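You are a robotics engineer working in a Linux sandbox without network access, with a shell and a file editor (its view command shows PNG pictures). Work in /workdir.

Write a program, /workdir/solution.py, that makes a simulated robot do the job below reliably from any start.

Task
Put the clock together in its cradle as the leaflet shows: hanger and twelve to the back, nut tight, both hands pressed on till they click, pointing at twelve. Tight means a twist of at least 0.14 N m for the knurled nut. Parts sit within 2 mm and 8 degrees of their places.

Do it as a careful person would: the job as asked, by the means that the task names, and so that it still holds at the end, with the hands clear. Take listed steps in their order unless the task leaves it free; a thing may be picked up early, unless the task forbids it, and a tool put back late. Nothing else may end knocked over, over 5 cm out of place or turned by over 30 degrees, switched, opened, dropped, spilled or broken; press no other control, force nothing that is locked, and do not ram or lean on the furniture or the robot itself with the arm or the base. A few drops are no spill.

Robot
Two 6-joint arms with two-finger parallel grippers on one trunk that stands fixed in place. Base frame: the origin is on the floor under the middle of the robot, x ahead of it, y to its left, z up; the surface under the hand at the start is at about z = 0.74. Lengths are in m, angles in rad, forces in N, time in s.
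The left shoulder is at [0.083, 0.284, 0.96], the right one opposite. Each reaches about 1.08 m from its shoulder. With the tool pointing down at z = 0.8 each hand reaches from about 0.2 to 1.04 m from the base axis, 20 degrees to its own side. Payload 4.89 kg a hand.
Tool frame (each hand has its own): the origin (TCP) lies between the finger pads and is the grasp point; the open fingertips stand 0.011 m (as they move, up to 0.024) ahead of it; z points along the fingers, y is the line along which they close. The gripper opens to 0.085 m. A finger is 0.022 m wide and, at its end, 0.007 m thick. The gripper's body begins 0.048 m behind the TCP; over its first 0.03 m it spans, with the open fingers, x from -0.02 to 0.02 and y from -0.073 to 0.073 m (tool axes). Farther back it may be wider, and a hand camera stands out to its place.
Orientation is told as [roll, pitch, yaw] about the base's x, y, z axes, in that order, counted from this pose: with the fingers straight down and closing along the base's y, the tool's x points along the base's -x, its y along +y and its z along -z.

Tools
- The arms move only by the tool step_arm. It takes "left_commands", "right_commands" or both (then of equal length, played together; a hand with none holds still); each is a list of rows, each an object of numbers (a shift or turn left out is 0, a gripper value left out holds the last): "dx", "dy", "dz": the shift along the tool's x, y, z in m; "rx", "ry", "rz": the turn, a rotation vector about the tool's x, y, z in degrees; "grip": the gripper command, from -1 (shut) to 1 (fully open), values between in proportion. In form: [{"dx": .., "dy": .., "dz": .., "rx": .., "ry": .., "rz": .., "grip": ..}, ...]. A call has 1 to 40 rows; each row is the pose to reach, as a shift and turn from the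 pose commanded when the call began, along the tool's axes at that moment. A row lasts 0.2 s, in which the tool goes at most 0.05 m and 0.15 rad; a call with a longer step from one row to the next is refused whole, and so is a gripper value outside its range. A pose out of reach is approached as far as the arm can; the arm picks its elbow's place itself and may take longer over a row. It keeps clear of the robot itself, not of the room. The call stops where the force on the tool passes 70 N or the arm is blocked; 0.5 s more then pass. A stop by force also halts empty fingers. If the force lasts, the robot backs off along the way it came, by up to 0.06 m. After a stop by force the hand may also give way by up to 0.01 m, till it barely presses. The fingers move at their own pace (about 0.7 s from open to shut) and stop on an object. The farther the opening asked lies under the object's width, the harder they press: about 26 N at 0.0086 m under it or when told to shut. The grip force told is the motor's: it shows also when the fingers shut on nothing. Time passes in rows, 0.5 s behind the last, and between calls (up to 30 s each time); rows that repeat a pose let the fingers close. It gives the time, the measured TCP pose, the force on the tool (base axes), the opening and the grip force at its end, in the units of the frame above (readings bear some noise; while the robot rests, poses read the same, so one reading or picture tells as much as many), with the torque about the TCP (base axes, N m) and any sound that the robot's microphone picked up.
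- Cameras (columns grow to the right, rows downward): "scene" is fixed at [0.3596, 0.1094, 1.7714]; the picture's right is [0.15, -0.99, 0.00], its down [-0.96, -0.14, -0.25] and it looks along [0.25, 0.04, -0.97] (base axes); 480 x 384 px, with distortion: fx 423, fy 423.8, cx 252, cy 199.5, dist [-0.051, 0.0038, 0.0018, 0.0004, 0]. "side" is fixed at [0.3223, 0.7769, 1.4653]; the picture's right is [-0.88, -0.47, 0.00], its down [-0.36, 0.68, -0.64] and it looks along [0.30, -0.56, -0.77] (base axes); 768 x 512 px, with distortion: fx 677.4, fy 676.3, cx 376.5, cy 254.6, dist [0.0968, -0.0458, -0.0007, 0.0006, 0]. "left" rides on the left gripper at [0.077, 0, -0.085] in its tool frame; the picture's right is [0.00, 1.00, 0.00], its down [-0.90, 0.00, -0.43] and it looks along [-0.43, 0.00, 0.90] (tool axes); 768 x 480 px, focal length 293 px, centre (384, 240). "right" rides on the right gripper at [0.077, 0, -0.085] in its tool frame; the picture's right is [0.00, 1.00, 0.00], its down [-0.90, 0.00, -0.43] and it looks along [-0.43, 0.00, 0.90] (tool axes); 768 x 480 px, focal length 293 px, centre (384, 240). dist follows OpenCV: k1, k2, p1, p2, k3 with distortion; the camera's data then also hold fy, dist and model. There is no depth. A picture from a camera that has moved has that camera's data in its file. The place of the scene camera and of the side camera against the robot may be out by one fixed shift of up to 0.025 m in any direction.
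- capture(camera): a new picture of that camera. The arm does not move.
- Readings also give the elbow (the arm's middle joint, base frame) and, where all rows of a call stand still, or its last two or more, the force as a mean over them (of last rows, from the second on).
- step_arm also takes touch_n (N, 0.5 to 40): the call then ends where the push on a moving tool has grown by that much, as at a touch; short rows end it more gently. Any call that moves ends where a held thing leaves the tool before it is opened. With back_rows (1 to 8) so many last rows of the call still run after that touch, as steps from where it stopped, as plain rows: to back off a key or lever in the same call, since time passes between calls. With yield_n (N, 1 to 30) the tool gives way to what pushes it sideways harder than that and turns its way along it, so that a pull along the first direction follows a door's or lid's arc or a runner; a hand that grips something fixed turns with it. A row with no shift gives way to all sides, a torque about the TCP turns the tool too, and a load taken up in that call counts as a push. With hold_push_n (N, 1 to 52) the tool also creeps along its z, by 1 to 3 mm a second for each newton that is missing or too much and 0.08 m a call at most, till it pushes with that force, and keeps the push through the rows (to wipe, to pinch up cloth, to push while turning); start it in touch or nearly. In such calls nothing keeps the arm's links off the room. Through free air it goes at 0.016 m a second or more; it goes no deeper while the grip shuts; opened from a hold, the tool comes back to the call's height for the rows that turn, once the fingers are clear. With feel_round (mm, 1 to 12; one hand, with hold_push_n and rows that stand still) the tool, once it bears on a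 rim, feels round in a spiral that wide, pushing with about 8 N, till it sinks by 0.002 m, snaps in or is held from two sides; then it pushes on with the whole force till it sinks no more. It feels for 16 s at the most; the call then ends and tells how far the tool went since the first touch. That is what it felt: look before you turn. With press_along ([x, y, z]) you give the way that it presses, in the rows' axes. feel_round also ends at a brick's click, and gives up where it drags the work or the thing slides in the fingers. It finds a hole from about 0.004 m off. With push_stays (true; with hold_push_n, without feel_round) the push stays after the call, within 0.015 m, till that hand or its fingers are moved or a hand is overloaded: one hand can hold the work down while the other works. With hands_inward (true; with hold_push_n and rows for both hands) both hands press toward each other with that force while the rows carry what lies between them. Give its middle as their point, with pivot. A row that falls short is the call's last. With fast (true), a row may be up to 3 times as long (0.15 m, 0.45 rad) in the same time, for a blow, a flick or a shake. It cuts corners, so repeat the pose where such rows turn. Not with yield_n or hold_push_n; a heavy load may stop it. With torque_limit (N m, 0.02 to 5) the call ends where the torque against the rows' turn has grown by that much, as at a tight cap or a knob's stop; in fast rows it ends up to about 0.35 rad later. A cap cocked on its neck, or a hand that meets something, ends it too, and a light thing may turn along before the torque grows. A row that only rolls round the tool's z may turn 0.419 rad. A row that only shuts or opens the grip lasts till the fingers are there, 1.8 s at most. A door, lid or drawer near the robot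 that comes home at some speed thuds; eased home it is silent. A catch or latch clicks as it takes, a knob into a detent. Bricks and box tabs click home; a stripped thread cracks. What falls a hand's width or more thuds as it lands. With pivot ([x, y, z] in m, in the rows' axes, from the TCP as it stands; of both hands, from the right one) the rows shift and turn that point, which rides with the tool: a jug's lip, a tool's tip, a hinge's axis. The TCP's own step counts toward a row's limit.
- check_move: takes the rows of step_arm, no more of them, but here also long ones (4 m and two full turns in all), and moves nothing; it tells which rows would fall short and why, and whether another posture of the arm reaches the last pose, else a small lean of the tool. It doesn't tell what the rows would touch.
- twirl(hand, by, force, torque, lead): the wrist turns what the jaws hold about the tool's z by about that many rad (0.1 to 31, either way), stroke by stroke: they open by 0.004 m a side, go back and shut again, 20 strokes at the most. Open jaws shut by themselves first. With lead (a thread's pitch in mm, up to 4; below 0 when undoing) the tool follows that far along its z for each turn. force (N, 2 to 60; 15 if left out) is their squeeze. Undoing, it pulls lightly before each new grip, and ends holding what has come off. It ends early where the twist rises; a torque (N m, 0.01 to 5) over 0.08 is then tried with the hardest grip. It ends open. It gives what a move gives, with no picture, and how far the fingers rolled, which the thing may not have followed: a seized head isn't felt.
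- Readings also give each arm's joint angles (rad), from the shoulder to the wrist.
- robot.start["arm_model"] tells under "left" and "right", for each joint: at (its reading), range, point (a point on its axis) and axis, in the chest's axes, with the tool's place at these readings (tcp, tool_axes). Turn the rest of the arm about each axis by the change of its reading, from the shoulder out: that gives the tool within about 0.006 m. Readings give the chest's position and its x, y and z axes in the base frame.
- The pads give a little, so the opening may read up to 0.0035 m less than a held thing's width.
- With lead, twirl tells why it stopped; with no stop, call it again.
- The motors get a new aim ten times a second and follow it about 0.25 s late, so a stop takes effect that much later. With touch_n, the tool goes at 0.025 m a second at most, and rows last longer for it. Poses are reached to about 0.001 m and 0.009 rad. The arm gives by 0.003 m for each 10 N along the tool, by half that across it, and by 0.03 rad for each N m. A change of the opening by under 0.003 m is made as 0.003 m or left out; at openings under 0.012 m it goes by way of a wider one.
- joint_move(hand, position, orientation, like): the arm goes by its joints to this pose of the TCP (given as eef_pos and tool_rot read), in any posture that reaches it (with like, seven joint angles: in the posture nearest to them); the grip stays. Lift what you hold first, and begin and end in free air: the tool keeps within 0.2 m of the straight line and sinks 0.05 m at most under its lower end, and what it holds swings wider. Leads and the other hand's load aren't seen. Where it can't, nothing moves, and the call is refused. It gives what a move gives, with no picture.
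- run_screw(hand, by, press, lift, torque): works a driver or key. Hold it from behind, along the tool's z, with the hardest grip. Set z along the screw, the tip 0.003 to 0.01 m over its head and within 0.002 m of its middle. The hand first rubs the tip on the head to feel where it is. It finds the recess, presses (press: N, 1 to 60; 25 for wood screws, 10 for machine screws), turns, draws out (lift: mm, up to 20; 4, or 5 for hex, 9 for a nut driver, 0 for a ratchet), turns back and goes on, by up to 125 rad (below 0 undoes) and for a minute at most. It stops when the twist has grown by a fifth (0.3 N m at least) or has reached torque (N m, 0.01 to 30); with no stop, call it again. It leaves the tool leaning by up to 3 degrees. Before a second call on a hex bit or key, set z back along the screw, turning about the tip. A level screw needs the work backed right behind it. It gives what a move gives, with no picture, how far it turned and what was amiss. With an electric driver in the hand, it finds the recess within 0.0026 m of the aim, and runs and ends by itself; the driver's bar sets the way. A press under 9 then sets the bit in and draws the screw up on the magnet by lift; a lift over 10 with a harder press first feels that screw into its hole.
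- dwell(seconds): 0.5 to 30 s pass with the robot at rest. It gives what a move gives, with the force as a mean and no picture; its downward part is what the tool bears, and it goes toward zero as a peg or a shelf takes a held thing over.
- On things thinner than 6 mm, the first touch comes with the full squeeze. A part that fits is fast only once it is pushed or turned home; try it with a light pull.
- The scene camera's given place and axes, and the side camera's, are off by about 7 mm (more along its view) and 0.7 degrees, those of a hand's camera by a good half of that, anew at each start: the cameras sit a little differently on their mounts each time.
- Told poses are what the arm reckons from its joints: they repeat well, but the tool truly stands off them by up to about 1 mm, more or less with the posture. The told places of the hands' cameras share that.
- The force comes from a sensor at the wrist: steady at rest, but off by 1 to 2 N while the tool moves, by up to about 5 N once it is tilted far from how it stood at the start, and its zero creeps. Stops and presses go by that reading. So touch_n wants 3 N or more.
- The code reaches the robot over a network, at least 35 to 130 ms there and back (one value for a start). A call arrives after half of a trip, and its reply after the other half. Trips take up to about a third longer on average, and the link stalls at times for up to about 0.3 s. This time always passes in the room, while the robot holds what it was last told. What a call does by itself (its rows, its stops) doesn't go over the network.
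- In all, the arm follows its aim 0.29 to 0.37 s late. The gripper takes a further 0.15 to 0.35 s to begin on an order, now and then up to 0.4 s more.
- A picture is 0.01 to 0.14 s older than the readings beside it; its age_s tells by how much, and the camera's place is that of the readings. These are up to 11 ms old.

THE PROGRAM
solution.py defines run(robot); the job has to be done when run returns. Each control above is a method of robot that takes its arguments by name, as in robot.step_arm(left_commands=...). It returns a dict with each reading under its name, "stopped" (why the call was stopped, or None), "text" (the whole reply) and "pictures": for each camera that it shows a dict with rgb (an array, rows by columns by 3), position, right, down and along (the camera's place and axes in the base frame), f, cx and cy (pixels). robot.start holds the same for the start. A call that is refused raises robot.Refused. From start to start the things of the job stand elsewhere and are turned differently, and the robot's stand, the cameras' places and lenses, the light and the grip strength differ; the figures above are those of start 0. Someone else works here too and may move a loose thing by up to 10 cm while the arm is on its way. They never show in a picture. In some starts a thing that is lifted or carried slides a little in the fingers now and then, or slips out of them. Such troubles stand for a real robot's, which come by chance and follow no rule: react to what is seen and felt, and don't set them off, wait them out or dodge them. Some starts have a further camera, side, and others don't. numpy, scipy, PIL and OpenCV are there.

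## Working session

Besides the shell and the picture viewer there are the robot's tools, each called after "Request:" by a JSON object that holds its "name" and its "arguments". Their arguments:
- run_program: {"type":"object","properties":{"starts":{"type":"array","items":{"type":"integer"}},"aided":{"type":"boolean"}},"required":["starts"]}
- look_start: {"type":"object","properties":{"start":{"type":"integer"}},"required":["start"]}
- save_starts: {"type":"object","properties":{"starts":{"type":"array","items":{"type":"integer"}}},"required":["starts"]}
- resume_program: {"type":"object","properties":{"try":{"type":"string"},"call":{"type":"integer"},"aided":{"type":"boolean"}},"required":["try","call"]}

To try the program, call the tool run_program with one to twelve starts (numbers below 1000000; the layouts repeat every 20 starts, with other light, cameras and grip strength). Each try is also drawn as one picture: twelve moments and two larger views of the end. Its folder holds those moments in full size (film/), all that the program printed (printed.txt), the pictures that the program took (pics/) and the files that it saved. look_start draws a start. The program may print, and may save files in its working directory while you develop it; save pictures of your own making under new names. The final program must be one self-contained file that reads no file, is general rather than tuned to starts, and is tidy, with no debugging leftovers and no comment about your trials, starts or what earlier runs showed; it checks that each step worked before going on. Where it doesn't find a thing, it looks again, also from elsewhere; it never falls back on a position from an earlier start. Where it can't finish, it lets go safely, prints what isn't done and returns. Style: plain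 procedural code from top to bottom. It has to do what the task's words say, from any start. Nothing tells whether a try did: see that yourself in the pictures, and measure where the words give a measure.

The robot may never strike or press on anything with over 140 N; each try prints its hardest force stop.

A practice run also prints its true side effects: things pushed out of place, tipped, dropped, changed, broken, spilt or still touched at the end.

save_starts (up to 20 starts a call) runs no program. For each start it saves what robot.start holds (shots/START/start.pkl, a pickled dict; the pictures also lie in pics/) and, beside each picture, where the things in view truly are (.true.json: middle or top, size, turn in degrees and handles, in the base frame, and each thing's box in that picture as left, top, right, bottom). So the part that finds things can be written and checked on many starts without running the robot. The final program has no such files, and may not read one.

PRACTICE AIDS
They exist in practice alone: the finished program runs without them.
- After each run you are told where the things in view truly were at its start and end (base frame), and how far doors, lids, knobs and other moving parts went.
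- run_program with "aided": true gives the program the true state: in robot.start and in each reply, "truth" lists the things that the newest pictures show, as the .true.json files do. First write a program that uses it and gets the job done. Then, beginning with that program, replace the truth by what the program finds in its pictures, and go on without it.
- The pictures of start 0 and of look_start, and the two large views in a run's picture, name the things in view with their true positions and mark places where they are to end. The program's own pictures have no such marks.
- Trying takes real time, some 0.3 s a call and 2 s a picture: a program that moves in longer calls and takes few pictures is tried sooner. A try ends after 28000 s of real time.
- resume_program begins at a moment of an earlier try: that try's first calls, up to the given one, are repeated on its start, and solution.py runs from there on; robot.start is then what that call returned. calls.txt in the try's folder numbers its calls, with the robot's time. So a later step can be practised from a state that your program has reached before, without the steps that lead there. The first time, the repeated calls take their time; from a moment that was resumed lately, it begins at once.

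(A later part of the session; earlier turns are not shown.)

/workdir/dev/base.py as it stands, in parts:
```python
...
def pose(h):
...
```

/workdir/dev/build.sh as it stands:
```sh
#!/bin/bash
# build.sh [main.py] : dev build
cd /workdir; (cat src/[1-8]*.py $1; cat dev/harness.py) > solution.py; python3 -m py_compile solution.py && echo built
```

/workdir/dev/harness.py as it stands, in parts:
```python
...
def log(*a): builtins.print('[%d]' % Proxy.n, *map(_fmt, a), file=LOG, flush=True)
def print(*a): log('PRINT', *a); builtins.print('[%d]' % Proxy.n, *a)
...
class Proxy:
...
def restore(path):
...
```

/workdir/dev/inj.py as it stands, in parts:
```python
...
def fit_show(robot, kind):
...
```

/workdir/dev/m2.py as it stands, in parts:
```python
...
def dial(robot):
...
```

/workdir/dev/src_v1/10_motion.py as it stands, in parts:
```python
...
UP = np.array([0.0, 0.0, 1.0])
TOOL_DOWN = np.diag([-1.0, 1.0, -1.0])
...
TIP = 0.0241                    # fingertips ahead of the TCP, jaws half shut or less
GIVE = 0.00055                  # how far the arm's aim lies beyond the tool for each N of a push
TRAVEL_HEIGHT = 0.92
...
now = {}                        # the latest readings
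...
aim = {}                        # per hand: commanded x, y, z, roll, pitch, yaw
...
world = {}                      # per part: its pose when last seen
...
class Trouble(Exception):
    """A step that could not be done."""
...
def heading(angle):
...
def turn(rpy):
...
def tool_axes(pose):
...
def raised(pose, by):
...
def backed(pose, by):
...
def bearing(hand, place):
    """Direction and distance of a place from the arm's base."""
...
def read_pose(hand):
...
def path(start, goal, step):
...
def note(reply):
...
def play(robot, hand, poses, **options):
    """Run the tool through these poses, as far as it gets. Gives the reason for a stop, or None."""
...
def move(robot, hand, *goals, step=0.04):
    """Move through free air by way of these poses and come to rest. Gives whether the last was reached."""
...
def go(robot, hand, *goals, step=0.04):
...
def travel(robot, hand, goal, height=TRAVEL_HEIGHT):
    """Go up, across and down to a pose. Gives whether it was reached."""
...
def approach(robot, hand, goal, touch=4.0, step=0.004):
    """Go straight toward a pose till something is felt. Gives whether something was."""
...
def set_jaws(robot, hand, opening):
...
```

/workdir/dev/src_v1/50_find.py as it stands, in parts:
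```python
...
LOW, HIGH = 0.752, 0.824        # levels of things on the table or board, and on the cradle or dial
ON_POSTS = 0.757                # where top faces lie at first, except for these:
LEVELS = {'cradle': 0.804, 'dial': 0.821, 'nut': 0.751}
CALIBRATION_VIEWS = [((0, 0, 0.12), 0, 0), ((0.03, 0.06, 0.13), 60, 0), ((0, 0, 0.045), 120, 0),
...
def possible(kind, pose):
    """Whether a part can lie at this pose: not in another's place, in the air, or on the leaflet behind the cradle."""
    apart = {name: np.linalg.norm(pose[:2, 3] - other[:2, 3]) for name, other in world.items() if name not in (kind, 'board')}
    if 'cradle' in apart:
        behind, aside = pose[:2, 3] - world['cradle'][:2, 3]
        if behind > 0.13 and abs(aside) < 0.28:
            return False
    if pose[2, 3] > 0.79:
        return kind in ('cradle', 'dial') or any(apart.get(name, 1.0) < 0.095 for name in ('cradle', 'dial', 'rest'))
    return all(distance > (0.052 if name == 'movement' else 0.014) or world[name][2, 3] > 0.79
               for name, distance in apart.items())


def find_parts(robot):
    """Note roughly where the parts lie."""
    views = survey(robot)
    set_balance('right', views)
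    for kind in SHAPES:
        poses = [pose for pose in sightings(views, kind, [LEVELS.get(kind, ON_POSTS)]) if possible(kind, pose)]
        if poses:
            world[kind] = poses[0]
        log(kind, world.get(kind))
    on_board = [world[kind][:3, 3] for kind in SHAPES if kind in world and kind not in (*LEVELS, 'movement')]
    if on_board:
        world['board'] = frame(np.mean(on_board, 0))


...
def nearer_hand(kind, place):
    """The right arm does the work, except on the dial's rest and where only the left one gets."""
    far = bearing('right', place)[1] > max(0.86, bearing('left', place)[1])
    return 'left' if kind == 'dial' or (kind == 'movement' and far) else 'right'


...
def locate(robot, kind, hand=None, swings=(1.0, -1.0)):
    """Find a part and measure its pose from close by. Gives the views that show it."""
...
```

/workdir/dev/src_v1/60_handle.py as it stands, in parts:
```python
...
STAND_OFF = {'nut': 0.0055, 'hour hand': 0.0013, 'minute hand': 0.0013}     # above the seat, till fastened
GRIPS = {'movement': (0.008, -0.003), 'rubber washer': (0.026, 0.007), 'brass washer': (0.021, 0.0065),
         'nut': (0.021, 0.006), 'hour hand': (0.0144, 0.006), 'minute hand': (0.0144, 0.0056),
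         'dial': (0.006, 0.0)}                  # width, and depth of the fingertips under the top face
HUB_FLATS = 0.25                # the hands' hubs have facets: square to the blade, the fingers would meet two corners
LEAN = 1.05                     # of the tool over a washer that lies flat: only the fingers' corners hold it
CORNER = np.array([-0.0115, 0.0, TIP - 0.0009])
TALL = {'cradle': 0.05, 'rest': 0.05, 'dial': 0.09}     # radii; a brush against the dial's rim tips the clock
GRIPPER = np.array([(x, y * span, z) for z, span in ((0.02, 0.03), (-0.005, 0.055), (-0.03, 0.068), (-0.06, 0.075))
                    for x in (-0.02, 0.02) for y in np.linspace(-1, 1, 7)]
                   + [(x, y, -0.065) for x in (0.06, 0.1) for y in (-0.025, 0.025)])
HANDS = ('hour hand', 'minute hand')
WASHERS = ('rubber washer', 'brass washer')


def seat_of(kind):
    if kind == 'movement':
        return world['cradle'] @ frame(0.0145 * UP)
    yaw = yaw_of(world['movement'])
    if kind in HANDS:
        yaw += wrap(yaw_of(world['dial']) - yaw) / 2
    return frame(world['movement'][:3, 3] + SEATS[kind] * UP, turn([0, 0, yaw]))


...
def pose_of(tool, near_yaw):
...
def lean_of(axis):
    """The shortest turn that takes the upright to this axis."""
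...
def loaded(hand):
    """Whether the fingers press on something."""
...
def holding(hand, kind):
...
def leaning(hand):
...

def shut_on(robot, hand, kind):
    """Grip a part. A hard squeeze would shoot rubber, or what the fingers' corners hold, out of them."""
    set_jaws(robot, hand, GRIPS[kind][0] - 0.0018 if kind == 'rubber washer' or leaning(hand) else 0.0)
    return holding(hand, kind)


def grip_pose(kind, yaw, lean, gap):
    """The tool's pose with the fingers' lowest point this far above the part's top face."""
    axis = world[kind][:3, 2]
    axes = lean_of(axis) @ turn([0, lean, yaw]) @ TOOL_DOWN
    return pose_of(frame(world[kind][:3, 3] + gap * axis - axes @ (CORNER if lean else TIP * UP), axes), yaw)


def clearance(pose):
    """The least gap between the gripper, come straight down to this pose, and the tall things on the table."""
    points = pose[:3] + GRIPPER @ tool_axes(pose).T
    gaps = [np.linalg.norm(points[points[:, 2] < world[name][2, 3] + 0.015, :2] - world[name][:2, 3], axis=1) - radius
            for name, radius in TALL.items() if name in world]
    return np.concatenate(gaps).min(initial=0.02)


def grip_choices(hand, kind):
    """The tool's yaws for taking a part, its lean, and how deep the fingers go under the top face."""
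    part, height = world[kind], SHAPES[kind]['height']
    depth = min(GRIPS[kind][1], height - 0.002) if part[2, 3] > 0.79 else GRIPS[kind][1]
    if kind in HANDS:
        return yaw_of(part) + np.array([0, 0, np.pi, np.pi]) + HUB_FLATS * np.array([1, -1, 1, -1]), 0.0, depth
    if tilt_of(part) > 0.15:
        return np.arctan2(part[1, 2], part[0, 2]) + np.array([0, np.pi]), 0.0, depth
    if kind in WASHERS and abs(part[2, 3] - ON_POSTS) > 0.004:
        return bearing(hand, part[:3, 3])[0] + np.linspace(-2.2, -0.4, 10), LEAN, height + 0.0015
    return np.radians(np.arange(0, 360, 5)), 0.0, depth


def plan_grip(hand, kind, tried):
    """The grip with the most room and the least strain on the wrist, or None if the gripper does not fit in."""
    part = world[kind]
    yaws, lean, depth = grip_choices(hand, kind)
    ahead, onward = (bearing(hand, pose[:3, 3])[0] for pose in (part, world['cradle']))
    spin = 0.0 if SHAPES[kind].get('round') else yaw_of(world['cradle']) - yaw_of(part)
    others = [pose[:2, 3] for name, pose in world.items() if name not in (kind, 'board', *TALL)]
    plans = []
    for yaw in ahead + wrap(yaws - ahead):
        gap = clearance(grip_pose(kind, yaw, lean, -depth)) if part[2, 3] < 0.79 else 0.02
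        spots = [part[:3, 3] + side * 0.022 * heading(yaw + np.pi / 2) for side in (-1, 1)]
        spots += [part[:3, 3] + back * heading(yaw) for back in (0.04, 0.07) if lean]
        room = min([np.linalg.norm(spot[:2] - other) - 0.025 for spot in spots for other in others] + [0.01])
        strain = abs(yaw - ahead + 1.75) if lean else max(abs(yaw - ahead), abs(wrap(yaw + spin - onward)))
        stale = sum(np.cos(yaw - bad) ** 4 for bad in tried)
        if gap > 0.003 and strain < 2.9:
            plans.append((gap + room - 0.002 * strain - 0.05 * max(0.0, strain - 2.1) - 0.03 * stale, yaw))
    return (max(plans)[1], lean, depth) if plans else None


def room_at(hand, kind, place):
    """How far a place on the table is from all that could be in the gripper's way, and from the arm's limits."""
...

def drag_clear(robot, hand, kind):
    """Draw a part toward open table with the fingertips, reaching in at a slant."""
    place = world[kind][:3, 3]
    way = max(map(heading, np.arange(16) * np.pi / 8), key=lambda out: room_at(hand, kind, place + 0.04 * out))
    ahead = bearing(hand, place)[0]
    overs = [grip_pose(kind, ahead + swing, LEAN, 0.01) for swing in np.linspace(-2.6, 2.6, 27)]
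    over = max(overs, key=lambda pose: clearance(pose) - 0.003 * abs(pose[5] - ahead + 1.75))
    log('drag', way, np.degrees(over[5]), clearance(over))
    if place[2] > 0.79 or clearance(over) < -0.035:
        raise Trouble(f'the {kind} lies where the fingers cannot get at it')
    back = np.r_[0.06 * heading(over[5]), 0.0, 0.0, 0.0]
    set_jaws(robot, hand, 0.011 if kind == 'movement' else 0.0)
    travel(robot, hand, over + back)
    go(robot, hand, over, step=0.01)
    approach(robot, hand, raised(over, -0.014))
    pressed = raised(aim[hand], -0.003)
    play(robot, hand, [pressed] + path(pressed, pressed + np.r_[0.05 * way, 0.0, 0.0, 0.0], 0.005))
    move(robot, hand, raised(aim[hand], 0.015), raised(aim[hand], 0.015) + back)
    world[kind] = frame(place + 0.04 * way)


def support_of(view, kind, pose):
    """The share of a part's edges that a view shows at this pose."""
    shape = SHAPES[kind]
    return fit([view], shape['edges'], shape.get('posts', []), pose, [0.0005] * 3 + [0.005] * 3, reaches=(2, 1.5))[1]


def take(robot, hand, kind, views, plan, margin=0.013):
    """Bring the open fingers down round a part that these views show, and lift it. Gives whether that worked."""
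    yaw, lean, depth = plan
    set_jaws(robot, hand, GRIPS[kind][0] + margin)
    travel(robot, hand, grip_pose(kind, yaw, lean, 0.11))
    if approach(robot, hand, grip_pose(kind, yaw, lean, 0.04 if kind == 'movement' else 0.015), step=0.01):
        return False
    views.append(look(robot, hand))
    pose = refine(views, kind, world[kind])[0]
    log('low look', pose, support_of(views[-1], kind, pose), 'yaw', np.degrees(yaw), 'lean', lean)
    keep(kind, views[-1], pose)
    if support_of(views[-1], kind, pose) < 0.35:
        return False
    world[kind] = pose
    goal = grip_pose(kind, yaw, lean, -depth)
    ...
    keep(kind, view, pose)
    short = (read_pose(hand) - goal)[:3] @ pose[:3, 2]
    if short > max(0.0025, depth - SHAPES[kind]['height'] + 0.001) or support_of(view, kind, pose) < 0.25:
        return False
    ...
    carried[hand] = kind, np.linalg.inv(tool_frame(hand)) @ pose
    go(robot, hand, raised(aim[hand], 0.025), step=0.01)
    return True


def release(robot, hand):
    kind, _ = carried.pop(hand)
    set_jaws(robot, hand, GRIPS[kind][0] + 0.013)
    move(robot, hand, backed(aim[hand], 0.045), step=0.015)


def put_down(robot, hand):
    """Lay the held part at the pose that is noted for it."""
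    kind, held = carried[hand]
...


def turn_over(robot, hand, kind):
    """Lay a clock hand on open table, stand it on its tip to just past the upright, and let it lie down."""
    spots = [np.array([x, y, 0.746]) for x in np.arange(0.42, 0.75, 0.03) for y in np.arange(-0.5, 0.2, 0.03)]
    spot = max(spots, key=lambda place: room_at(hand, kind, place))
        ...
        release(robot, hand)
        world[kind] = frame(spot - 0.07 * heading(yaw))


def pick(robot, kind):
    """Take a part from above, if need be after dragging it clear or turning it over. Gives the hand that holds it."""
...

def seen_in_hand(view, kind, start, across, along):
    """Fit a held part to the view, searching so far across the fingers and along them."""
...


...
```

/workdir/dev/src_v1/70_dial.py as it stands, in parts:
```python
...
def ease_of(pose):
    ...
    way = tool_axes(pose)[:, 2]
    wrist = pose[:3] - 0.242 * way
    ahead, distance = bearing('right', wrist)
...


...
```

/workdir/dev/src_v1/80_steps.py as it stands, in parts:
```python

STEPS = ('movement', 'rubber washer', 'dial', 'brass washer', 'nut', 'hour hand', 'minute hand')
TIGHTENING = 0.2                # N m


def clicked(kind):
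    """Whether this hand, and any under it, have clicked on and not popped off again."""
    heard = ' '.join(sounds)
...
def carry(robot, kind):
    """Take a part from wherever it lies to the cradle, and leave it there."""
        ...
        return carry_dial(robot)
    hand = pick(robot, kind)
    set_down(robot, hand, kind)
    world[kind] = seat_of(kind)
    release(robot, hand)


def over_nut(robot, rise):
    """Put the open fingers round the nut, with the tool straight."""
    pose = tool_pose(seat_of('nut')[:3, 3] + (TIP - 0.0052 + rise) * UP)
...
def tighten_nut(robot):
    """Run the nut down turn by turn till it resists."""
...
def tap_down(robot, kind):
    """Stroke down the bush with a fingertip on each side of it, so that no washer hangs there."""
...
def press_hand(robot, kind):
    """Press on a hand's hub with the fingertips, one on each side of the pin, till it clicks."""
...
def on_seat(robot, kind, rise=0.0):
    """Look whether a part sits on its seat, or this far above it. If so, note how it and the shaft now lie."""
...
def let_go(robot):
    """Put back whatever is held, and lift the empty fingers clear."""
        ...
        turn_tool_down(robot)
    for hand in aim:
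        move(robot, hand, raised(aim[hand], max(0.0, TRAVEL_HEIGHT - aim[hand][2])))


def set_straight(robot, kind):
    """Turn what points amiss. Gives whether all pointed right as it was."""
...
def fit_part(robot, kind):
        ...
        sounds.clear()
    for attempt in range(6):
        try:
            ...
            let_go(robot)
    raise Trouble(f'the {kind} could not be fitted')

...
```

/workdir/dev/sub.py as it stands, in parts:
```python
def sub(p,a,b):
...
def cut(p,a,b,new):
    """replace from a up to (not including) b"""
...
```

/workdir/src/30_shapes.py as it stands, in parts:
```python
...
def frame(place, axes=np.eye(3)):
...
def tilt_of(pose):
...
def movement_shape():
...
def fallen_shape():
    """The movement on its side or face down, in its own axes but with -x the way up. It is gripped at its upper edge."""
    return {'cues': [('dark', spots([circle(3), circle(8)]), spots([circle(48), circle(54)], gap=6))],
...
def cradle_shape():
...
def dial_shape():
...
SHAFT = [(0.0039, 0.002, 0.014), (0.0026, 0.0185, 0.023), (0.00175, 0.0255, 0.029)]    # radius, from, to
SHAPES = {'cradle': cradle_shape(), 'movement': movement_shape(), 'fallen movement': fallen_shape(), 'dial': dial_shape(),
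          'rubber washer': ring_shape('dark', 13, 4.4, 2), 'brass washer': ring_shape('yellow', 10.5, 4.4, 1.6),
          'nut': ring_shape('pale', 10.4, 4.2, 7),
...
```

```bash
cd /workdir; cat > dev/e.py <<'E'
from sub import *
# --- finding
sub('50_find.py',"LEVELS = {'cradle': 0.804, 'dial': 0.821, 'nut': 0.751}","LEVELS = {'cradle': 0.804, 'dial': 0.821, 'nut': 0.751, 'fallen movement': 0.766}")
sub('50_find.py',"""    apart = {name: np.linalg.norm(pose[:2, 3] - other[:2, 3]) for name, other in world.items() if name not in (kind, 'board')}
""","""    apart = {name: np.linalg.norm(pose[:2, 3] - other[:2, 3])
             for name, other in world.items() if not name.endswith((kind, 'board'))}
""")
sub('50_find.py',"    for kind in SHAPES:\n        poses","    for kind in ('cradle', *STEPS):\n        poses")
sub('50_find.py',"for kind in SHAPES if kind in world and kind not in (*LEVELS, 'movement')]","for kind in (*WASHERS, *HANDS) if kind in world]")
sub('50_find.py',"(kind == 'movement' and far)","(kind.endswith('movement') and far)")
sub('80_steps.py',"STEPS = ('movement', 'rubber washer', 'dial', 'brass washer', 'nut', 'hour hand', 'minute hand')\n","")
sub('60_handle.py',"HANDS = ('hour hand', 'minute hand')\nWASHERS = ('rubber washer', 'brass washer')\n","")
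sub('30_shapes.py',"SHAPES = {'cradle': cradle_shape(), 'movement': movement_shape(), 'fallen movement': fallen_shape(), 'dial': dial_shape(),\n",
"""STEPS = ('movement', 'rubber washer', 'dial', 'brass washer', 'nut', 'hour hand', 'minute hand')
WASHERS = ('rubber washer', 'brass washer')
HANDS = ('hour hand', 'minute hand')
SHAPES = {'cradle': cradle_shape(), 'dial': dial_shape(),
          'movement': movement_shape(), 'fallen movement': fallen_shape(),
""")
sub('30_shapes.py',"""The movement on its side or face down, in its own axes but with -x the way up. It is gripped at its upper edge.""","""The movement on its side or face down, with -x the way up and its upper edge for a handle.""")
# --- handling
sub('60_handle.py',"""         'dial': (0.006, 0.0)}                  # width, and depth of the fingertips under the top face
""","""         'dial': (0.006, 0.0), 'fallen movement': (0.056, 0.018)}   # width, and fingertips' depth under the top
""")
cut('60_handle.py',"GRIPPER = np.array","\n\ndef seat_of","""GRIPPER = np.array([(x, y * np.interp(z, [-0.06, -0.03, -0.005, 0.02], [0.075, 0.068, 0.055, 0.03]), z)
                    for z in np.linspace(-0.06, 0.02, 9) for x in (-0.02, 0.02) for y in np.linspace(-1, 1, 7)]
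                   + [(x, y, -0.065) for x in (0.06, 0.1) for y in (-0.025, 0.025)]
                   + [0.045 * heading(a * np.pi / 4) - back * UP for a in range(8) for back in (0.1, 0.15, 0.2, 0.25)])
""")
cut('60_handle.py',"def shut_on","def grip_choices",'''def shut_on(robot, hand, kind):
    """Grip a part. A hard squeeze would shoot rubber, or what the fingers' corners hold, out of them."""
    width = GRIPS[kind][0]
    if kind != 'rubber washer' and not leaning(hand):
        set_jaws(robot, hand, 0.0)
        return holding(hand, kind)
    for squeeze in np.arange(0.0021 if kind == 'rubber washer' else 0.0009, 0.0035, 0.0004):
        set_jaws(robot, hand, width - squeeze)
        log('squeeze', squeeze * 1000, now[hand + '_width'] * 1000, now[hand + '_grip_force'])
        if now[hand + '_grip_force'] > 1.2:
            break
        set_jaws(robot, hand, width + 0.003)
    return holding(hand, kind)


def weight_felt(robot, hand):
    note(robot.dwell(seconds=1.0))
    return -now[hand + '_wrist_force'][2]


def grip_pose(kind, yaw, lean, gap):
    """The tool's pose with the fingers' lowest point this far above the part's top face."""
    top = world[kind] @ SHAPES[kind].get('handle', np.eye(4))
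    axis = UP if lean else top[:3, 2]
    axes = lean_of(axis) @ turn([0, lean, yaw]) @ TOOL_DOWN
    return pose_of(frame(top[:3, 3] + gap * axis - axes @ (CORNER if lean else TIP * UP), axes), yaw)


def clearance(hand, pose, sideways=False):
    """The least gap between the gripper and the tall things on the table. Come in sideways, it fits under the dial."""
    points = pose[:3] + GRIPPER @ tool_axes(pose).T
    gaps = []
    for name in TALL.keys() & world.keys():
        out = points - world[name][:3, 3]
        radius = np.where(sideways & (out[:, 2] < -0.012), TALL['rest'], TALL[name])
        gaps.append((np.linalg.norm(out[:, :2], axis=1) - radius)[out[:, 2] < 0.015])
    if pose[4] > 0.6:
        behind, aside, above = (points - world['cradle'][:3, 3]).T
        gaps.append(np.maximum(0.16 + 0.7 * above - behind, np.abs(aside) - 0.3))       # the leaflet
        gaps.append([0.87 - bearing(hand, backed(pose, WRIST))[1]])
    return np.concatenate(gaps).min(initial=0.02)


''')
sub('10_motion.py',"GIVE = 0.00055","WRIST = 0.242                   # behind the TCP\nGIVE = 0.00055")
sub('70_dial.py',"pose[:3] - 0.242 * way","pose[:3] - WRIST * way")
sub('60_handle.py',"gap = clearance(grip_pose(kind, yaw, lean, -depth))","gap = clearance(hand, grip_pose(kind, yaw, lean, -depth))")
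sub('60_handle.py',"spin = 0.0 if SHAPES[kind].get('round') else yaw_of","spin = 0.0 if SHAPES[kind].get('round') or tilt_of(part) > 1 else yaw_of")
cut('60_handle.py',"def drag_clear","def support_of",'''def free_spot(hand, kind):
    """A place on open table, and the heading across the arm's way there."""
    spots = [np.array([x, y, 0.74]) for x in np.arange(0.42, 0.75, 0.03) for y in np.arange(-0.5, 0.5, 0.03)]
    spot = max(spots, key=lambda place: room_at(hand, kind, place))
    return spot, bearing(hand, spot)[0] - np.pi / 2


def drag_clear(robot, hand, kind):
    """Draw a part toward open table with the fingertips, reaching in at a slant that keeps the forearm high."""
    place = world[kind][:3, 3]
    way = max(map(heading, np.arange(16) * np.pi / 8), key=lambda out: room_at(hand, kind, place + 0.04 * out))
    stroke = np.r_[0.05 * way, 0.0, 0.0, 0.0]
    plans = []
    for lean, swings in ((LEAN, np.arange(-2.2, 1.7, 0.2)), (0.7, np.arange(-2.6, 2.7, 0.2))):
        for swing in swings:
            over = grip_pose(kind, bearing(hand, place)[0] + swing, lean, 0.01)
            back = np.r_[0.06 * heading(over[5]), 0.0, 0.0, 0.0]
            gap = min(min(clearance(hand, pose, True), clearance(hand, pose + back)) for pose in (over, over + stroke))
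            plans.append((gap - 0.003 * abs(swing + 1.75), gap, over, back))
    _, gap, over, back = max(plans, key=lambda plan: plan[0])
    log('drag', way, np.degrees(over[3:]), gap)
    if place[2] > 0.79 or gap < -0.03:
        raise Trouble(f'the {kind} lies where the fingers cannot get at it')
    set_jaws(robot, hand, 0.011 if kind == 'movement' else 0.0)
    travel(robot, hand, over + back)
    go(robot, hand, over, step=0.01)
    approach(robot, hand, raised(over, -0.014))
    pressed = raised(aim[hand], -0.003)
    play(robot, hand, [pressed] + path(pressed, pressed + stroke, 0.005))
    move(robot, hand, raised(aim[hand], 0.015), raised(aim[hand], 0.015) + back)
    world[kind] = frame(place + 0.04 * way)


''')
sub('60_handle.py',"grip_pose(kind, yaw, lean, 0.04 if kind == 'movement' else 0.015), step=0.01):\n        return False\n","grip_pose(kind, yaw, lean, 0.04 if kind.endswith('movement') else 0.015), step=0.01):\n        return False\n    empty = weight_felt(robot, hand)\n")
sub('60_handle.py',"short = (read_pose(hand) - goal)[:3] @ pose[:3, 2]","short = read_pose(hand)[2] - goal[2]")
sub('60_handle.py',"""    go(robot, hand, raised(aim[hand], 0.025), step=0.01)
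    return True
""","""    go(robot, hand, raised(aim[hand], 0.025), step=0.01)
    weight = weight_felt(robot, hand) - empty
    log('weight', weight)
    if weight > (1.3 if kind.endswith('movement') else 0.7):        # the board has come along
        approach(robot, hand, raised(aim[hand], -0.025))
        release(robot, hand)
    return hand in carried
""")
cut('60_handle.py',"""    spots = [np.array([x, y, 0.746])""","    put_down(robot, hand)\n    views","""    spot, yaw = free_spot(hand, kind)
    world[kind] = frame(spot + 0.006 * UP, turn([0, 0, yaw + np.pi]))
""")
sub('60_handle.py',"world[kind] = frame(spot - 0.07 * heading(yaw))","world[kind] = frame(spot + 0.006 * UP - 0.07 * heading(yaw))")
sub('60_handle.py',"        if kind == 'movement':\n            locate(robot, 'cradle', hand)","        if kind == 'movement' and world[kind][2, 3] < 0.79:\n            locate(robot, 'cradle', hand)")
sub('60_handle.py',"def seen_in_hand",'''def set_upright(robot):
    """Take the movement off its side or face, and tip it onto its back on open table."""
    hand = pick(robot, 'fallen movement')
    spot, yaw = free_spot(hand, 'fallen movement')
    world['fallen movement'] = frame(spot + 0.031 * UP, turn([0, 0.8, yaw]))
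    put_down(robot, hand)
    del world['fallen movement']
    world['movement'] = frame(spot + 0.016 * UP)


def seen_in_hand''')
# --- steps
sub('80_steps.py',"""    hand = pick(robot, kind)
    set_down""","""    try:
        hand = pick(robot, kind)
    except Trouble:
        if kind != 'movement' or kind in world:
            raise
        set_upright(robot)
        hand = pick(robot, kind)
    set_down""")
sub('80_steps.py',"""        shut_on(robot, hand, kind)
        if loaded(hand):""","""        note(robot.dwell(seconds=1.0))
        if loaded(hand):""")
cut('80_steps.py',"    for attempt in range(6):","    raise Trouble(f'the {kind} could not be fitted')","""    for attempt in range(7):
        try:
            let_go(robot)
            if not (attempt and any(on_seat(robot, kind, rise) for rise in {0.0, STAND_OFF.get(kind, 0.0)})):
                carry(robot, kind)
            if kind in WASHERS:
                tap_down(robot, kind)
            elif kind == 'nut':
                tighten_nut(robot)
            elif kind in HANDS and not clicked(kind):
                press_hand(robot, kind)
            if on_seat(robot, kind) and set_straight(robot, kind):
                return
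            print(f'The {kind} did not sit right.')
        except (Trouble, robot.Refused) as trouble:
            print(f'With the {kind}: {trouble}.')
""")
sub('80_steps.py',"""    for hand in aim:
        move(robot, hand, raised(aim[hand], max(0.0, TRAVEL_HEIGHT - aim[hand][2])))
""","""    for hand in aim:
        if aim[hand][2] < 0.88:
            move(robot, hand, raised(aim[hand], TRAVEL_HEIGHT - aim[hand][2]))
""")
E
python3 dev/e.py && dev/build.sh; grep -n "sounds" src/*.py; cat dev/t23.py | head -30
```

```text
built
src/10_motion.py:19:sounds = []                     # what the microphone has picked up
src/10_motion.py:94:    sounds.append(str(reply.get('heard')))
src/80_steps.py:8:    heard = ' '.join(sounds)
src/80_steps.py:188:        sounds.clear()
from k import *
from t22 import M
P=np.array(M['point'])+[0,0,.96]; A=np.array(M['axis']); q0=np.array(M['at']); rg=np.array(M['range']); J=[0,1,3,4,5,6]
T0=frame(np.array(M['tcp'])+[0,0,.96],TOOL_DOWN)
def fk(q):
    T=np.eye(4); pts=[]
    for j,a in zip(J,q):
        pts.append(placed(T,P[j])); R=Rotation.from_rotvec(unit(A[j])*(a-q0[j])).as_matrix(); T=T@frame(P[j]-R@P[j],R)
    return T@T0,np.array(pts)
def ik(pose,q):
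    G=frame(pose[:3],tool_axes(pose))
    def r(x): T=fk(x)[0]; return np.r_[T[:3,3]-G[:3,3],0.2*Rotation.from_matrix(T[:3,:3]@G[:3,:3].T).as_rotvec()]
    s=least_squares(r,np.clip(q,rg[J,0]+1e-4,rg[J,1]-1e-4),bounds=(rg[J,0],rg[J,1]),max_nfev=30); return s.x,np.linalg.norm(s.fun)
if __name__=='__main__':
  for place in ([.5,-.2,.741],[.72,-.22,.741],[.62,.11,.741]):
    world['x']=frame(np.array(place)); ah,dist=bearing('right',np.array(place)); print(place,'dist %.2f'%dist)
    for lean in (0.6,1.05):
        o=[]
        for rel in np.arange(-2.8,2.9,0.4):
            g=grip_pose('x',ah+rel,lean,0); q=q0[J]; s=tool_pose(np.r_[place[:2],.9],ah)
            for p in np.linspace(s,g,5): q,e=ik(p,q)
            w=g[:3]-.242*tool_axes(g)[:,2]
            o.append('%.1f:%s%d/%.2f'%(rel,'X' if e>1e-3 else '',fk(q)[1][3,2]*1000-740,bearing('right',w)[1]))
        print(' ',lean,' '.join(o))
```

```bash
cd /workdir; for r in 045 046 047 048; do echo == $r; tail -3 runs/${r}_start35/printed.txt | cut -c1-160; tail -2 runs/${r}_start35/calls.txt | cut -c1-100; done; sed -n '116,126p' runs/044_start63/calls.txt | cut -c1-120; cat > dev/r2.py <<'E'
def main(robot):
    restore('/workdir/runs/042_start35/cp_movement.pkl'); Proxy.n = 92
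    world['movement'] = frame(np.r_[aim['right'][:2], LOW])
    fit_show(robot, 'movement')
E
dev/build.sh "dev/inj.py dev/r2.py"
```

```text
== 045
d 67 a -90 -> (array([ -36. , -171.1,  -48. ]), 0.0, 'tilt', 131)
91 151.6 s step_arm
92 153.1 s step_arm
== 046
d 23 a -77 -> (array([ 17.8, -12.9,  27.1]), -89.0, 'tilt', 9)
trouble the right arm stopped: stopped in row 3 (right hand): the held thing left the tool; the commanded pose is now the measured one
trouble the cradle was not found
160 279.1 s step_arm
161 280.3 s step_arm
== 047
d 30 a -98 -> (array([ -44.1, -132.9,  -40. ]), 59.0, 'tilt', 131)
90 150.0 s step_arm
91 151.5 s step_arm
== 048
d 53 a -42 -> (array([  62. , -174.9,  -40.2]), 85.0, 'tilt', 131)
90 149.7 s step_arm
91 151.2 s step_arm
116 190.4 s step_arm
117 192.9 s dwell
118 193.0 s capture
119 194.4 s step_arm
120 195.7 s step_arm
121 197.1 s step_arm
122 198.7 s step_arm
123 200.4 s step_arm
124 200.4 s capture
125 203.1 s step_arm
126 203.1 s capture
built
```

Request:
{"name": "resume_program", "arguments": {"try": "045_start35", "call": 92, "aided": true}}

```text
start 35: the program ran to its end; ended at 447 s after 154 calls; force stops 0; side effects: none; picture: runs/053_start35/film.png
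truly, at the start (base frame, m): clock movement middle [0.743, 0.03, 0.763], turned -95.0 degrees; rubber washer middle [0.557, -0.087, 0.756], turned -101.0 degrees; poured clock face middle [0.606, 0.312, 0.818], turned -41.0 degrees; brass washer middle [0.547, -0.141, 0.756], turned -101.0 degrees; knurled nut middle [0.622, -0.355, 0.744], turned 87.0 degrees; hour hand middle [0.659, -0.133, 0.758], turned -101.0 degrees; minute hand middle [0.658, -0.194, 0.758], turned -101.0 degrees; dial rest middle [0.606, 0.312, 0.777], turned -69.0 degrees; clock parts board middle [0.613, -0.154, 0.747], turned -101.0 degrees
truly, at the end (base frame, m): clock movement middle [0.696, 0.12, 0.825], turned -89.0 degrees; rubber washer middle [0.557, -0.087, 0.756], turned -101.0 degrees; poured clock face middle [0.606, 0.312, 0.818], turned -41.0 degrees; brass washer middle [0.547, -0.141, 0.756], turned -101.0 degrees; hour hand middle [0.659, -0.133, 0.758], turned -101.0 degrees; minute hand middle [0.658, -0.194, 0.758], turned -101.0 degrees; dial rest middle [0.606, 0.312, 0.777], turned -69.0 degrees; leaflet middle [0.922, 0.004, 0.873], turned -91.0 degrees; clock parts board middle [0.613, -0.154, 0.747], turned -101.0 degrees
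[193] With the movement: the movement has slid in the fingers.
[246] fitted movement ([0.696, 0.12, 0.825], -89.0, 0) mov (-89.0, 0)
```

```bash
cd /workdir; cut -c1-150 runs/053_start35/log.txt | head -50
```

```text
[96] locate movement None
[105] miss right [0.  0.4 1.7 5.  0.  1. ]
[117] locate movement None
[122] miss right [-0.1  0.4  1.8  4.   0.  -3. ]
[154] locate fallen movement [644.5 -40.2 760.4] yaw 179.5 tilt 129.9
[156] miss right [ -12.6   -2.3   30.1    0.4  -88.3 -117.4]
[159] low look [644.5 -40.3 760.3] yaw 179.7 tilt 130.3 0.612 yaw 0.297 lean 0.000
[161] at depth [-0.8  0.2 -0.3  5.   2.2 -1.5] 0.618
[164] weight 0.800
[173] locate movement [ 481.2 -436.5  755.6] yaw 179.5 tilt 0.0
[177] locate cradle [685.2 119.8 803.6] yaw -0.1 tilt 0.0
[182] low look [ 480.9 -436.5  755.8] yaw 179.6 tilt 0.0 0.752 yaw -70.000 lean 0.000
[182]       truth movement [ 470. -436.  763.] yaw 179.000 tilt 0 z [0.74, 0.786]
[184] at depth [ 0.1 -0.   0.  -0.  -3.  -3.3] 0.726
[184]       truth movement [ 470. -436.  763.] yaw 179.000 tilt 0 z [0.74, 0.786]
[187] weight 0.800
[188] in hand movement [ 0.2 -0.3 27.3] was [ 0.1 -0.1 27.1] [ 480.6 -436.9  780.7] yaw 179.6 tilt 1.1 support 0.791 0.825 slide 0.305
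[188]       truth movement in hand [ 470. -436.  788.] yaw -180.000 tilt 0 z [0.765, 0.811]
[191] miss right [-0.6  0.9  1.1 -4.  -5.   4. ]
[193] in hand movement [ 1.3  0.4 27.6] was [ 0.2 -0.3 27.3] [685.  118.5 847.7] yaw 3.1 tilt 1.7 support 0.529 0.740 slide 2.119
[193]       truth movement in hand [696. 120. 852.] yaw 4.000 tilt 0 z [0.829, 0.875]
[193] PRINT With the movement: the movement has slid in the fingers.
[196] miss right [-2.  -0.   1.7 -2.1 -6.  -1.9]
[203] miss right [-0.3  0.  -1.5 -2.   4.  -2. ]
[209] on seat movement [686.1 120.1 817.3] yaw -179.7 tilt 0.0 off [ 0.9  0.3 -0.8] support 0.211 colour -0.578
[209]       truth movement [ 470. -437.  763.] yaw -180.000 tilt 0 z [0.74, 0.786]
[213] locate movement [ 481.9 -436.9  755.7] yaw -179.6 tilt 0.0
[217] locate cradle [685.2 119.9 803.9] yaw 0.0 tilt 0.0
[222] low look [ 481.8 -437.   755.9] yaw -179.6 tilt 0.0 0.748 yaw -70.000 lean 0.000
[222]       truth movement [ 470. -437.  763.] yaw -180.000 tilt 0 z [0.74, 0.786]
[224] at depth [-0.   0.3  0.4 -2.  -2.  -0.3] 0.757
[224]       truth movement [ 470. -437.  763.] yaw -180.000 tilt 0 z [0.74, 0.786]
[227] weight 1.000
[228] in hand movement [ 0.  -0.3 27.7] was [-0.1 -0.1 27.5] [ 481.8 -437.1  780.2] yaw -179.9 tilt 1.1 support 0.778 0.813 slide 0.331
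[228]       truth movement in hand [ 471. -437.  788.] yaw -180.000 tilt 0 z [0.765, 0.811]
[231] miss right [-1.1 -0.   1.6 -3.   0.  -1.4]
[233] in hand movement [ 0.2 -0.  27.6] was [ 0.  -0.3 27.7] [685.4 120.1 848.7] yaw -0.2 tilt 0.9 support 0.769 0.775 slide 0.318
[233]       truth movement in hand [696. 120. 856.] yaw 0.000 tilt 0 z [0.833, 0.88]
[235] lowered [ 0.2  0.2  5.  -3.   0.   5.8]
[236] pushed {'yield_n': 1.0} [ 0.1  0.1 -1.1  2.  -2.   5.8]
[245] on seat movement [685.6 120.1 817.4] yaw 0.5 tilt 0.0 off [ 0.4  0.1 -1. ] support 0.689 colour 0.950
[245]       truth movement [696. 120. 825.] yaw 1.000 tilt 0 z [0.802, 0.848]
[245] shaft [685.  120.3 817.4] yaw 0.5 tilt 0.0
[246] end, real 348.750
```

Request:
{"name": "resume_program", "arguments": {"try": "047_start35", "call": 91, "aided": true}}

```text
start 35: the program ran to its end; ended at 978 s after 419 calls; force stops 0; side effects: none; picture: runs/054_start35/film.png
truly, at the start (base frame, m): clock movement middle [0.743, 0.03, 0.763], turned -95.0 degrees; rubber washer middle [0.557, -0.087, 0.756], turned -101.0 degrees; poured clock face middle [0.606, 0.312, 0.818], turned -41.0 degrees; brass washer middle [0.547, -0.141, 0.756], turned -101.0 degrees; knurled nut middle [0.622, -0.355, 0.744], turned 87.0 degrees; hour hand middle [0.659, -0.133, 0.758], turned -101.0 degrees; minute hand middle [0.658, -0.194, 0.758], turned -101.0 degrees; dial rest middle [0.606, 0.312, 0.777], turned -69.0 degrees; clock parts board middle [0.613, -0.154, 0.747], turned -101.0 degrees
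truly, at the end (base frame, m): clock movement middle [0.697, 0.12, 0.825], turned -90.0 degrees; rubber washer middle [0.631, 0.017, 0.756], turned -135.0 degrees; poured clock face middle [0.606, 0.312, 0.818], turned -41.0 degrees; brass washer middle [0.591, -0.023, 0.756], turned -135.0 degrees; hour hand middle [0.69, -0.078, 0.758], turned -135.0 degrees; minute hand middle [0.655, -0.128, 0.758], turned -135.0 degrees; dial rest middle [0.606, 0.312, 0.777], turned -69.0 degrees; clock parts board middle [0.64, -0.07, 0.747], turned -135.0 degrees; leaflet middle [0.922, 0.004, 0.873], turned -91.0 degrees
[198] With the movement: the movement has slipped out.
[200] With the movement: the right arm stopped: stopped in row 5 (right hand): the held thing left the tool; the commanded pose is now the measured one.
[327] With the movement: a pose is out of the right arm's reach.
[329] With the movement: the right arm stopped: stopped in row 3 (right hand): the held thing left the tool; the commanded pose is now the measured one.
[357] With the movement: the right arm stopped: stopped in row 12 (right hand): the held thing left the tool; the commanded pose is now the measured one.
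[511] fitted movement ([0.697, 0.12, 0.825], -90.0, 0) mov (-90.0, 0)
```

Request:
{"name": "resume_program", "arguments": {"try": "048_start35", "call": 91, "aided": true}}

```text
start 35: the program ran to its end; ended at 1450 s after 593 calls; force stops 0; side effects: none; picture: runs/055_start35/film.png
truly, at the start (base frame, m): clock movement middle [0.743, 0.03, 0.763], turned -95.0 degrees; rubber washer middle [0.557, -0.087, 0.756], turned -101.0 degrees; poured clock face middle [0.606, 0.312, 0.818], turned -41.0 degrees; brass washer middle [0.547, -0.141, 0.756], turned -101.0 degrees; knurled nut middle [0.622, -0.355, 0.744], turned 87.0 degrees; hour hand middle [0.659, -0.133, 0.758], turned -101.0 degrees; minute hand middle [0.658, -0.194, 0.758], turned -101.0 degrees; dial rest middle [0.606, 0.312, 0.777], turned -69.0 degrees; clock parts board middle [0.613, -0.154, 0.747], turned -101.0 degrees
truly, at the end (base frame, m): clock movement middle [0.696, 0.12, 0.825], turned -90.0 degrees; rubber washer middle [0.557, -0.087, 0.756], turned -101.0 degrees; poured clock face middle [0.606, 0.312, 0.818], turned -41.0 degrees; brass washer middle [0.547, -0.141, 0.756], turned -101.0 degrees; hour hand middle [0.659, -0.133, 0.758], turned -101.0 degrees; minute hand middle [0.658, -0.194, 0.758], turned -101.0 degrees; dial rest middle [0.606, 0.312, 0.777], turned -69.0 degrees; leaflet middle [0.929, 0.004, 0.873], turned -90.0 degrees; clock parts board middle [0.613, -0.154, 0.747], turned -101.0 degrees
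[252] With the movement: the fallen movement could not be gripped.
[399] With the movement: the fallen movement could not be gripped.
[545] With the movement: the fallen movement could not be gripped.
[685] fitted movement ([0.696, 0.12, 0.825], -90.0, 0) mov (-90.0, 0)
```

```bash
cd /workdir; grep -v "truth" runs/054_start35/log.txt | cut -c1-150 | grep -v "miss right" | head -60; echo; grep -v "truth" runs/055_start35/log.txt | cut -c1-150 | head -34
```

```text
[96] locate movement None
[116] locate movement None
[136] miss left [ 1.8  0.9  0.1 -2.  -2.  11. ]
[140] locate movement None
[161] locate fallen movement [630.2  -6.  760.7] yaw 149.5 tilt 130.1
[166] low look [630.1  -6.  760.8] yaw 149.5 tilt 130.3 0.610 yaw -31.261 lean 0.000
[168] at depth [ 0.2 -0.1  0.2  1.6  0.6  3.5] 0.547
[171] weight 0.700
[180] locate movement [ 480.1 -437.4  755.6] yaw 87.5 tilt 0.0
[184] locate cradle [685.1 120.  803.7] yaw -0.1 tilt 0.0
[189] low look [ 480.1 -437.4  755.7] yaw 87.5 tilt 0.0 0.793 yaw 65.000 lean 0.000
[191] at depth [ 0.   0.1 -0.5  2.  -2.   1.5] 0.785
[194] weight 0.700
[195] in hand movement [ 0.3  0.1 26.6] was [ 0.1 -0.  26.6] [ 480.  -437.3  780.9] yaw 87.4 tilt 0.2 support 0.852 0.862 slide 0.163
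[198] PRINT With the movement: the movement has slipped out.
[200]     200 step_arm r t380 p[637.6 -11.8 876. ] r[ 0.1  0.1 -1.6] F[-0.1  0.4  0. ] w0.0 g21  | stopped in row 5 (right hand): the held thing left 
[200] PRINT With the movement: the right arm stopped: stopped in row 5 (right hand): the held thing left the tool; the commanded pose is now the measu
[209] on seat movement [685.6 119.1 818.2] yaw -179.0 tilt 0.0 off [ 0.6 -0.9 -0. ] support 0.220 colour 0.213
[213] locate movement None
[233] locate movement None
[271] locate fallen movement [672.6 104.3 833.5] yaw -153.9 tilt 89.7
[278] low look [672.5 104.5 834. ] yaw -155.0 tilt 89.8 0.759 yaw 114.788 lean 0.000
[280] at depth [ 0.1 -0.4  0.7 -0.4  3.2  1.5] 0.747
[283] weight 1.400
[292] locate fallen movement [672.9 104.1 834.4] yaw -156.1 tilt 89.9
[299] low look [672.5 104.2 834.2] yaw -155.2 tilt 90.0 0.770 yaw 113.473 lean 0.000
[301] at depth [ 0.2 -0.2  0.  -3.1  6.1  1.8] 0.736
[304] weight 1.300
[312] locate movement [ 480.4 -439.7  755.7] yaw -5.8 tilt 0.0
[317] locate cradle [685.1 119.9 803.9] yaw -0.1 tilt 0.0
[322] low look [ 480.5 -439.7  755.7] yaw -5.8 tilt 0.0 0.751 yaw 15.000 lean 0.000
[324] at depth [ 0.4 -0.3  0.7  2.  -0.   3.2] 0.816
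[327] PRINT With the movement: a pose is out of the right arm's reach.
[329]     329 step_arm r t632 p[ 480.4 -439.5  888.9] r[-0.3 -0.3 14.6] F[ 0.   0.1 -0.7] w0.0 g25  | stopped in row 3 (right hand): the held thing le
[329] PRINT With the movement: the right arm stopped: stopped in row 3 (right hand): the held thing left the tool; the commanded pose is now the measu
[336] on seat movement [686.5 120.1 816.5] yaw -179.5 tilt 0.0 off [ 1.4  0.2 -1.9] support 0.213 colour -0.577
[340] locate movement [ 478.6 -440.8  755.7] yaw 1.8 tilt 0.0
[344] locate cradle [685.1 120.1 803.8] yaw -0.1 tilt 0.0
[349] low look [ 478.6 -440.7  755.7] yaw 1.8 tilt 0.0 0.747 yaw 20.000 lean 0.000
[351] at depth [-0.4 -0.3  0.7  0.  -0.  -2.1] 0.771
[354] weight 1.300
[355] in hand movement [-0.3 -0.1 27.9] was [-0.4  0.2 27.8] [ 478.1 -440.8  780.3] yaw 1.7 tilt 0.3 support 0.904 0.912 slide 0.313
[357]     357 step_arm r t687 p[684.2 120.  875.5] r[-0.1  0.4 18.3] F[-0.1  0.2 -0.4] w0.0 g21  | stopped in row 12 (right hand): the held thing left
[357] PRINT With the movement: the right arm stopped: stopped in row 12 (right hand): the held thing left the tool; the commanded pose is now the meas
[366] on seat movement [686.5 120.  816.5] yaw -179.4 tilt 0.0 off [ 1.3 -0.2 -1.9] support 0.227 colour -0.578
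[370] locate movement None
[392] locate movement None
[412] locate movement None
[433] locate fallen movement [566.8 123.6 755.2] yaw -37.8 tilt 91.3
[437] locate fallen movement [566.1 128.9 767.8] yaw 29.8 tilt 92.5
[442] low look [565.6 128.4 767.3] yaw -31.9 tilt 90.3 0.834 yaw 28.503 lean 0.000
[444] at depth [-0.1  0.4 -0.1  0.4 -1.7 -1.5] 0.795
[447] weight 1.100
[455] locate movement [ 480.6 -435.   755.7] yaw 176.5 tilt 0.0
[460] locate cradle [685.1 120.1 803.7] yaw -0.1 tilt 0.0
[466] low look [ 480.5 -435.1  755.9] yaw 176.6 tilt 0.0 0.761 yaw -70.000 lean 0.000
[468] at depth [ 0.1  0.3 -0.1  2.  -2.  -3.3] 0.722
[471] weight 1.500
[479] locate movement [ 480.7 -435.2  756. ] yaw 176.8 tilt 0.0
[484] locate cradle [685.1 119.9 803.8] yaw 0.0 tilt 0.0

[96] locate movement None
[116] locate movement None
[125] miss right [-1.8 -0.8  0.  -2.   3.   4. ]
[136] miss left [ 1.5  1.1  0.3 -4.   0.   8. ]
[140] locate movement None
[152] miss right [1.1 0.4 1.6 4.  0.  3. ]
[162] locate fallen movement [734.7 -54.1 760.6] yaw 175.7 tilt 129.7
[165] miss right [ -17.6    0.2   28.8   -6.   108.7 -657.1]
[168] low look [734.7 -53.9 760.8] yaw 175.1 tilt 130.5 0.869 yaw 174.534 lean 0.000
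[170] at depth [  42.7   -5.3   91.    -6.6   98.2 -460. ] 0.827
[171] miss right [-28.1  15.9 -46.5  -2.    0.    0. ]
[172] miss right [  58.3   -9.2   12.4   -3.  -606.  1583. ]
[174] miss right [  56.8   -9.5   23.4   -7.  -604.  3583. ]
[175] locate fallen movement [732.4 -53.4 758.8] yaw 175.5 tilt 131.4
[177] miss right [ -43.1   -2.2   33.8    4.7  122.3 -505.5]
[180] low look [733.5 -53.8 760.6] yaw 177.5 tilt 133.0 0.756 yaw 176.562 lean 0.000
[182] at depth [  30.5   -8.7  104.9  -30.5  132.4 -398.9] 0.539
[183] miss right [-30.4  14.9 -45.3   0.    0.   -2. ]
[184] miss right [  47.2  -11.3   24.2  -21.  -614.  1674. ]
[188] locate fallen movement [732.7 -53.7 761.8] yaw 175.0 tilt 134.8
[188] drag [ 0.4 -0.9  0. ] [  0.   60.2 -97.5] 0.020
[198] locate fallen movement [733.  -51.6 760.6] yaw 174.5 tilt 130.1
[202] locate fallen movement [732.9 -51.7 760.5] yaw 174.5 tilt 129.8
[205] miss right [ -16.9    1.4   29.7   -8.7  110.3 -625.2]
[208] low look [732.9 -51.6 760.5] yaw 174.2 tilt 130.6 0.821 yaw 173.910 lean 0.000
[210] at depth [  40.7   -4.7   84.5  -14.8   93.  -403.9] 0.802
[211] miss right [-30.   15.1 -47.3   1.   -2.    2. ]
[212] miss right [  55.    -9.1    5.2  -12.  -616.  1632. ]
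[214] miss right [  52.7  -10.2   23.7  -24.  -614.  3637. ]
[215] locate fallen movement [731.6 -51.1 758.9] yaw 175.3 tilt 131.4
[217] miss right [ -48.3   -2.3   34.8  -30.7  111.7 -417.7]
[220] low look [731.2 -50.9 758.7] yaw 175.2 tilt 131.3 0.635 yaw 175.082 lean 0.000
[222] at depth [  23.6   -7.3   91.5  -20.9   87.  -297. ] 0.831
[223] miss right [-31.2  12.5 -45.9  -9.    1.    5. ]
```

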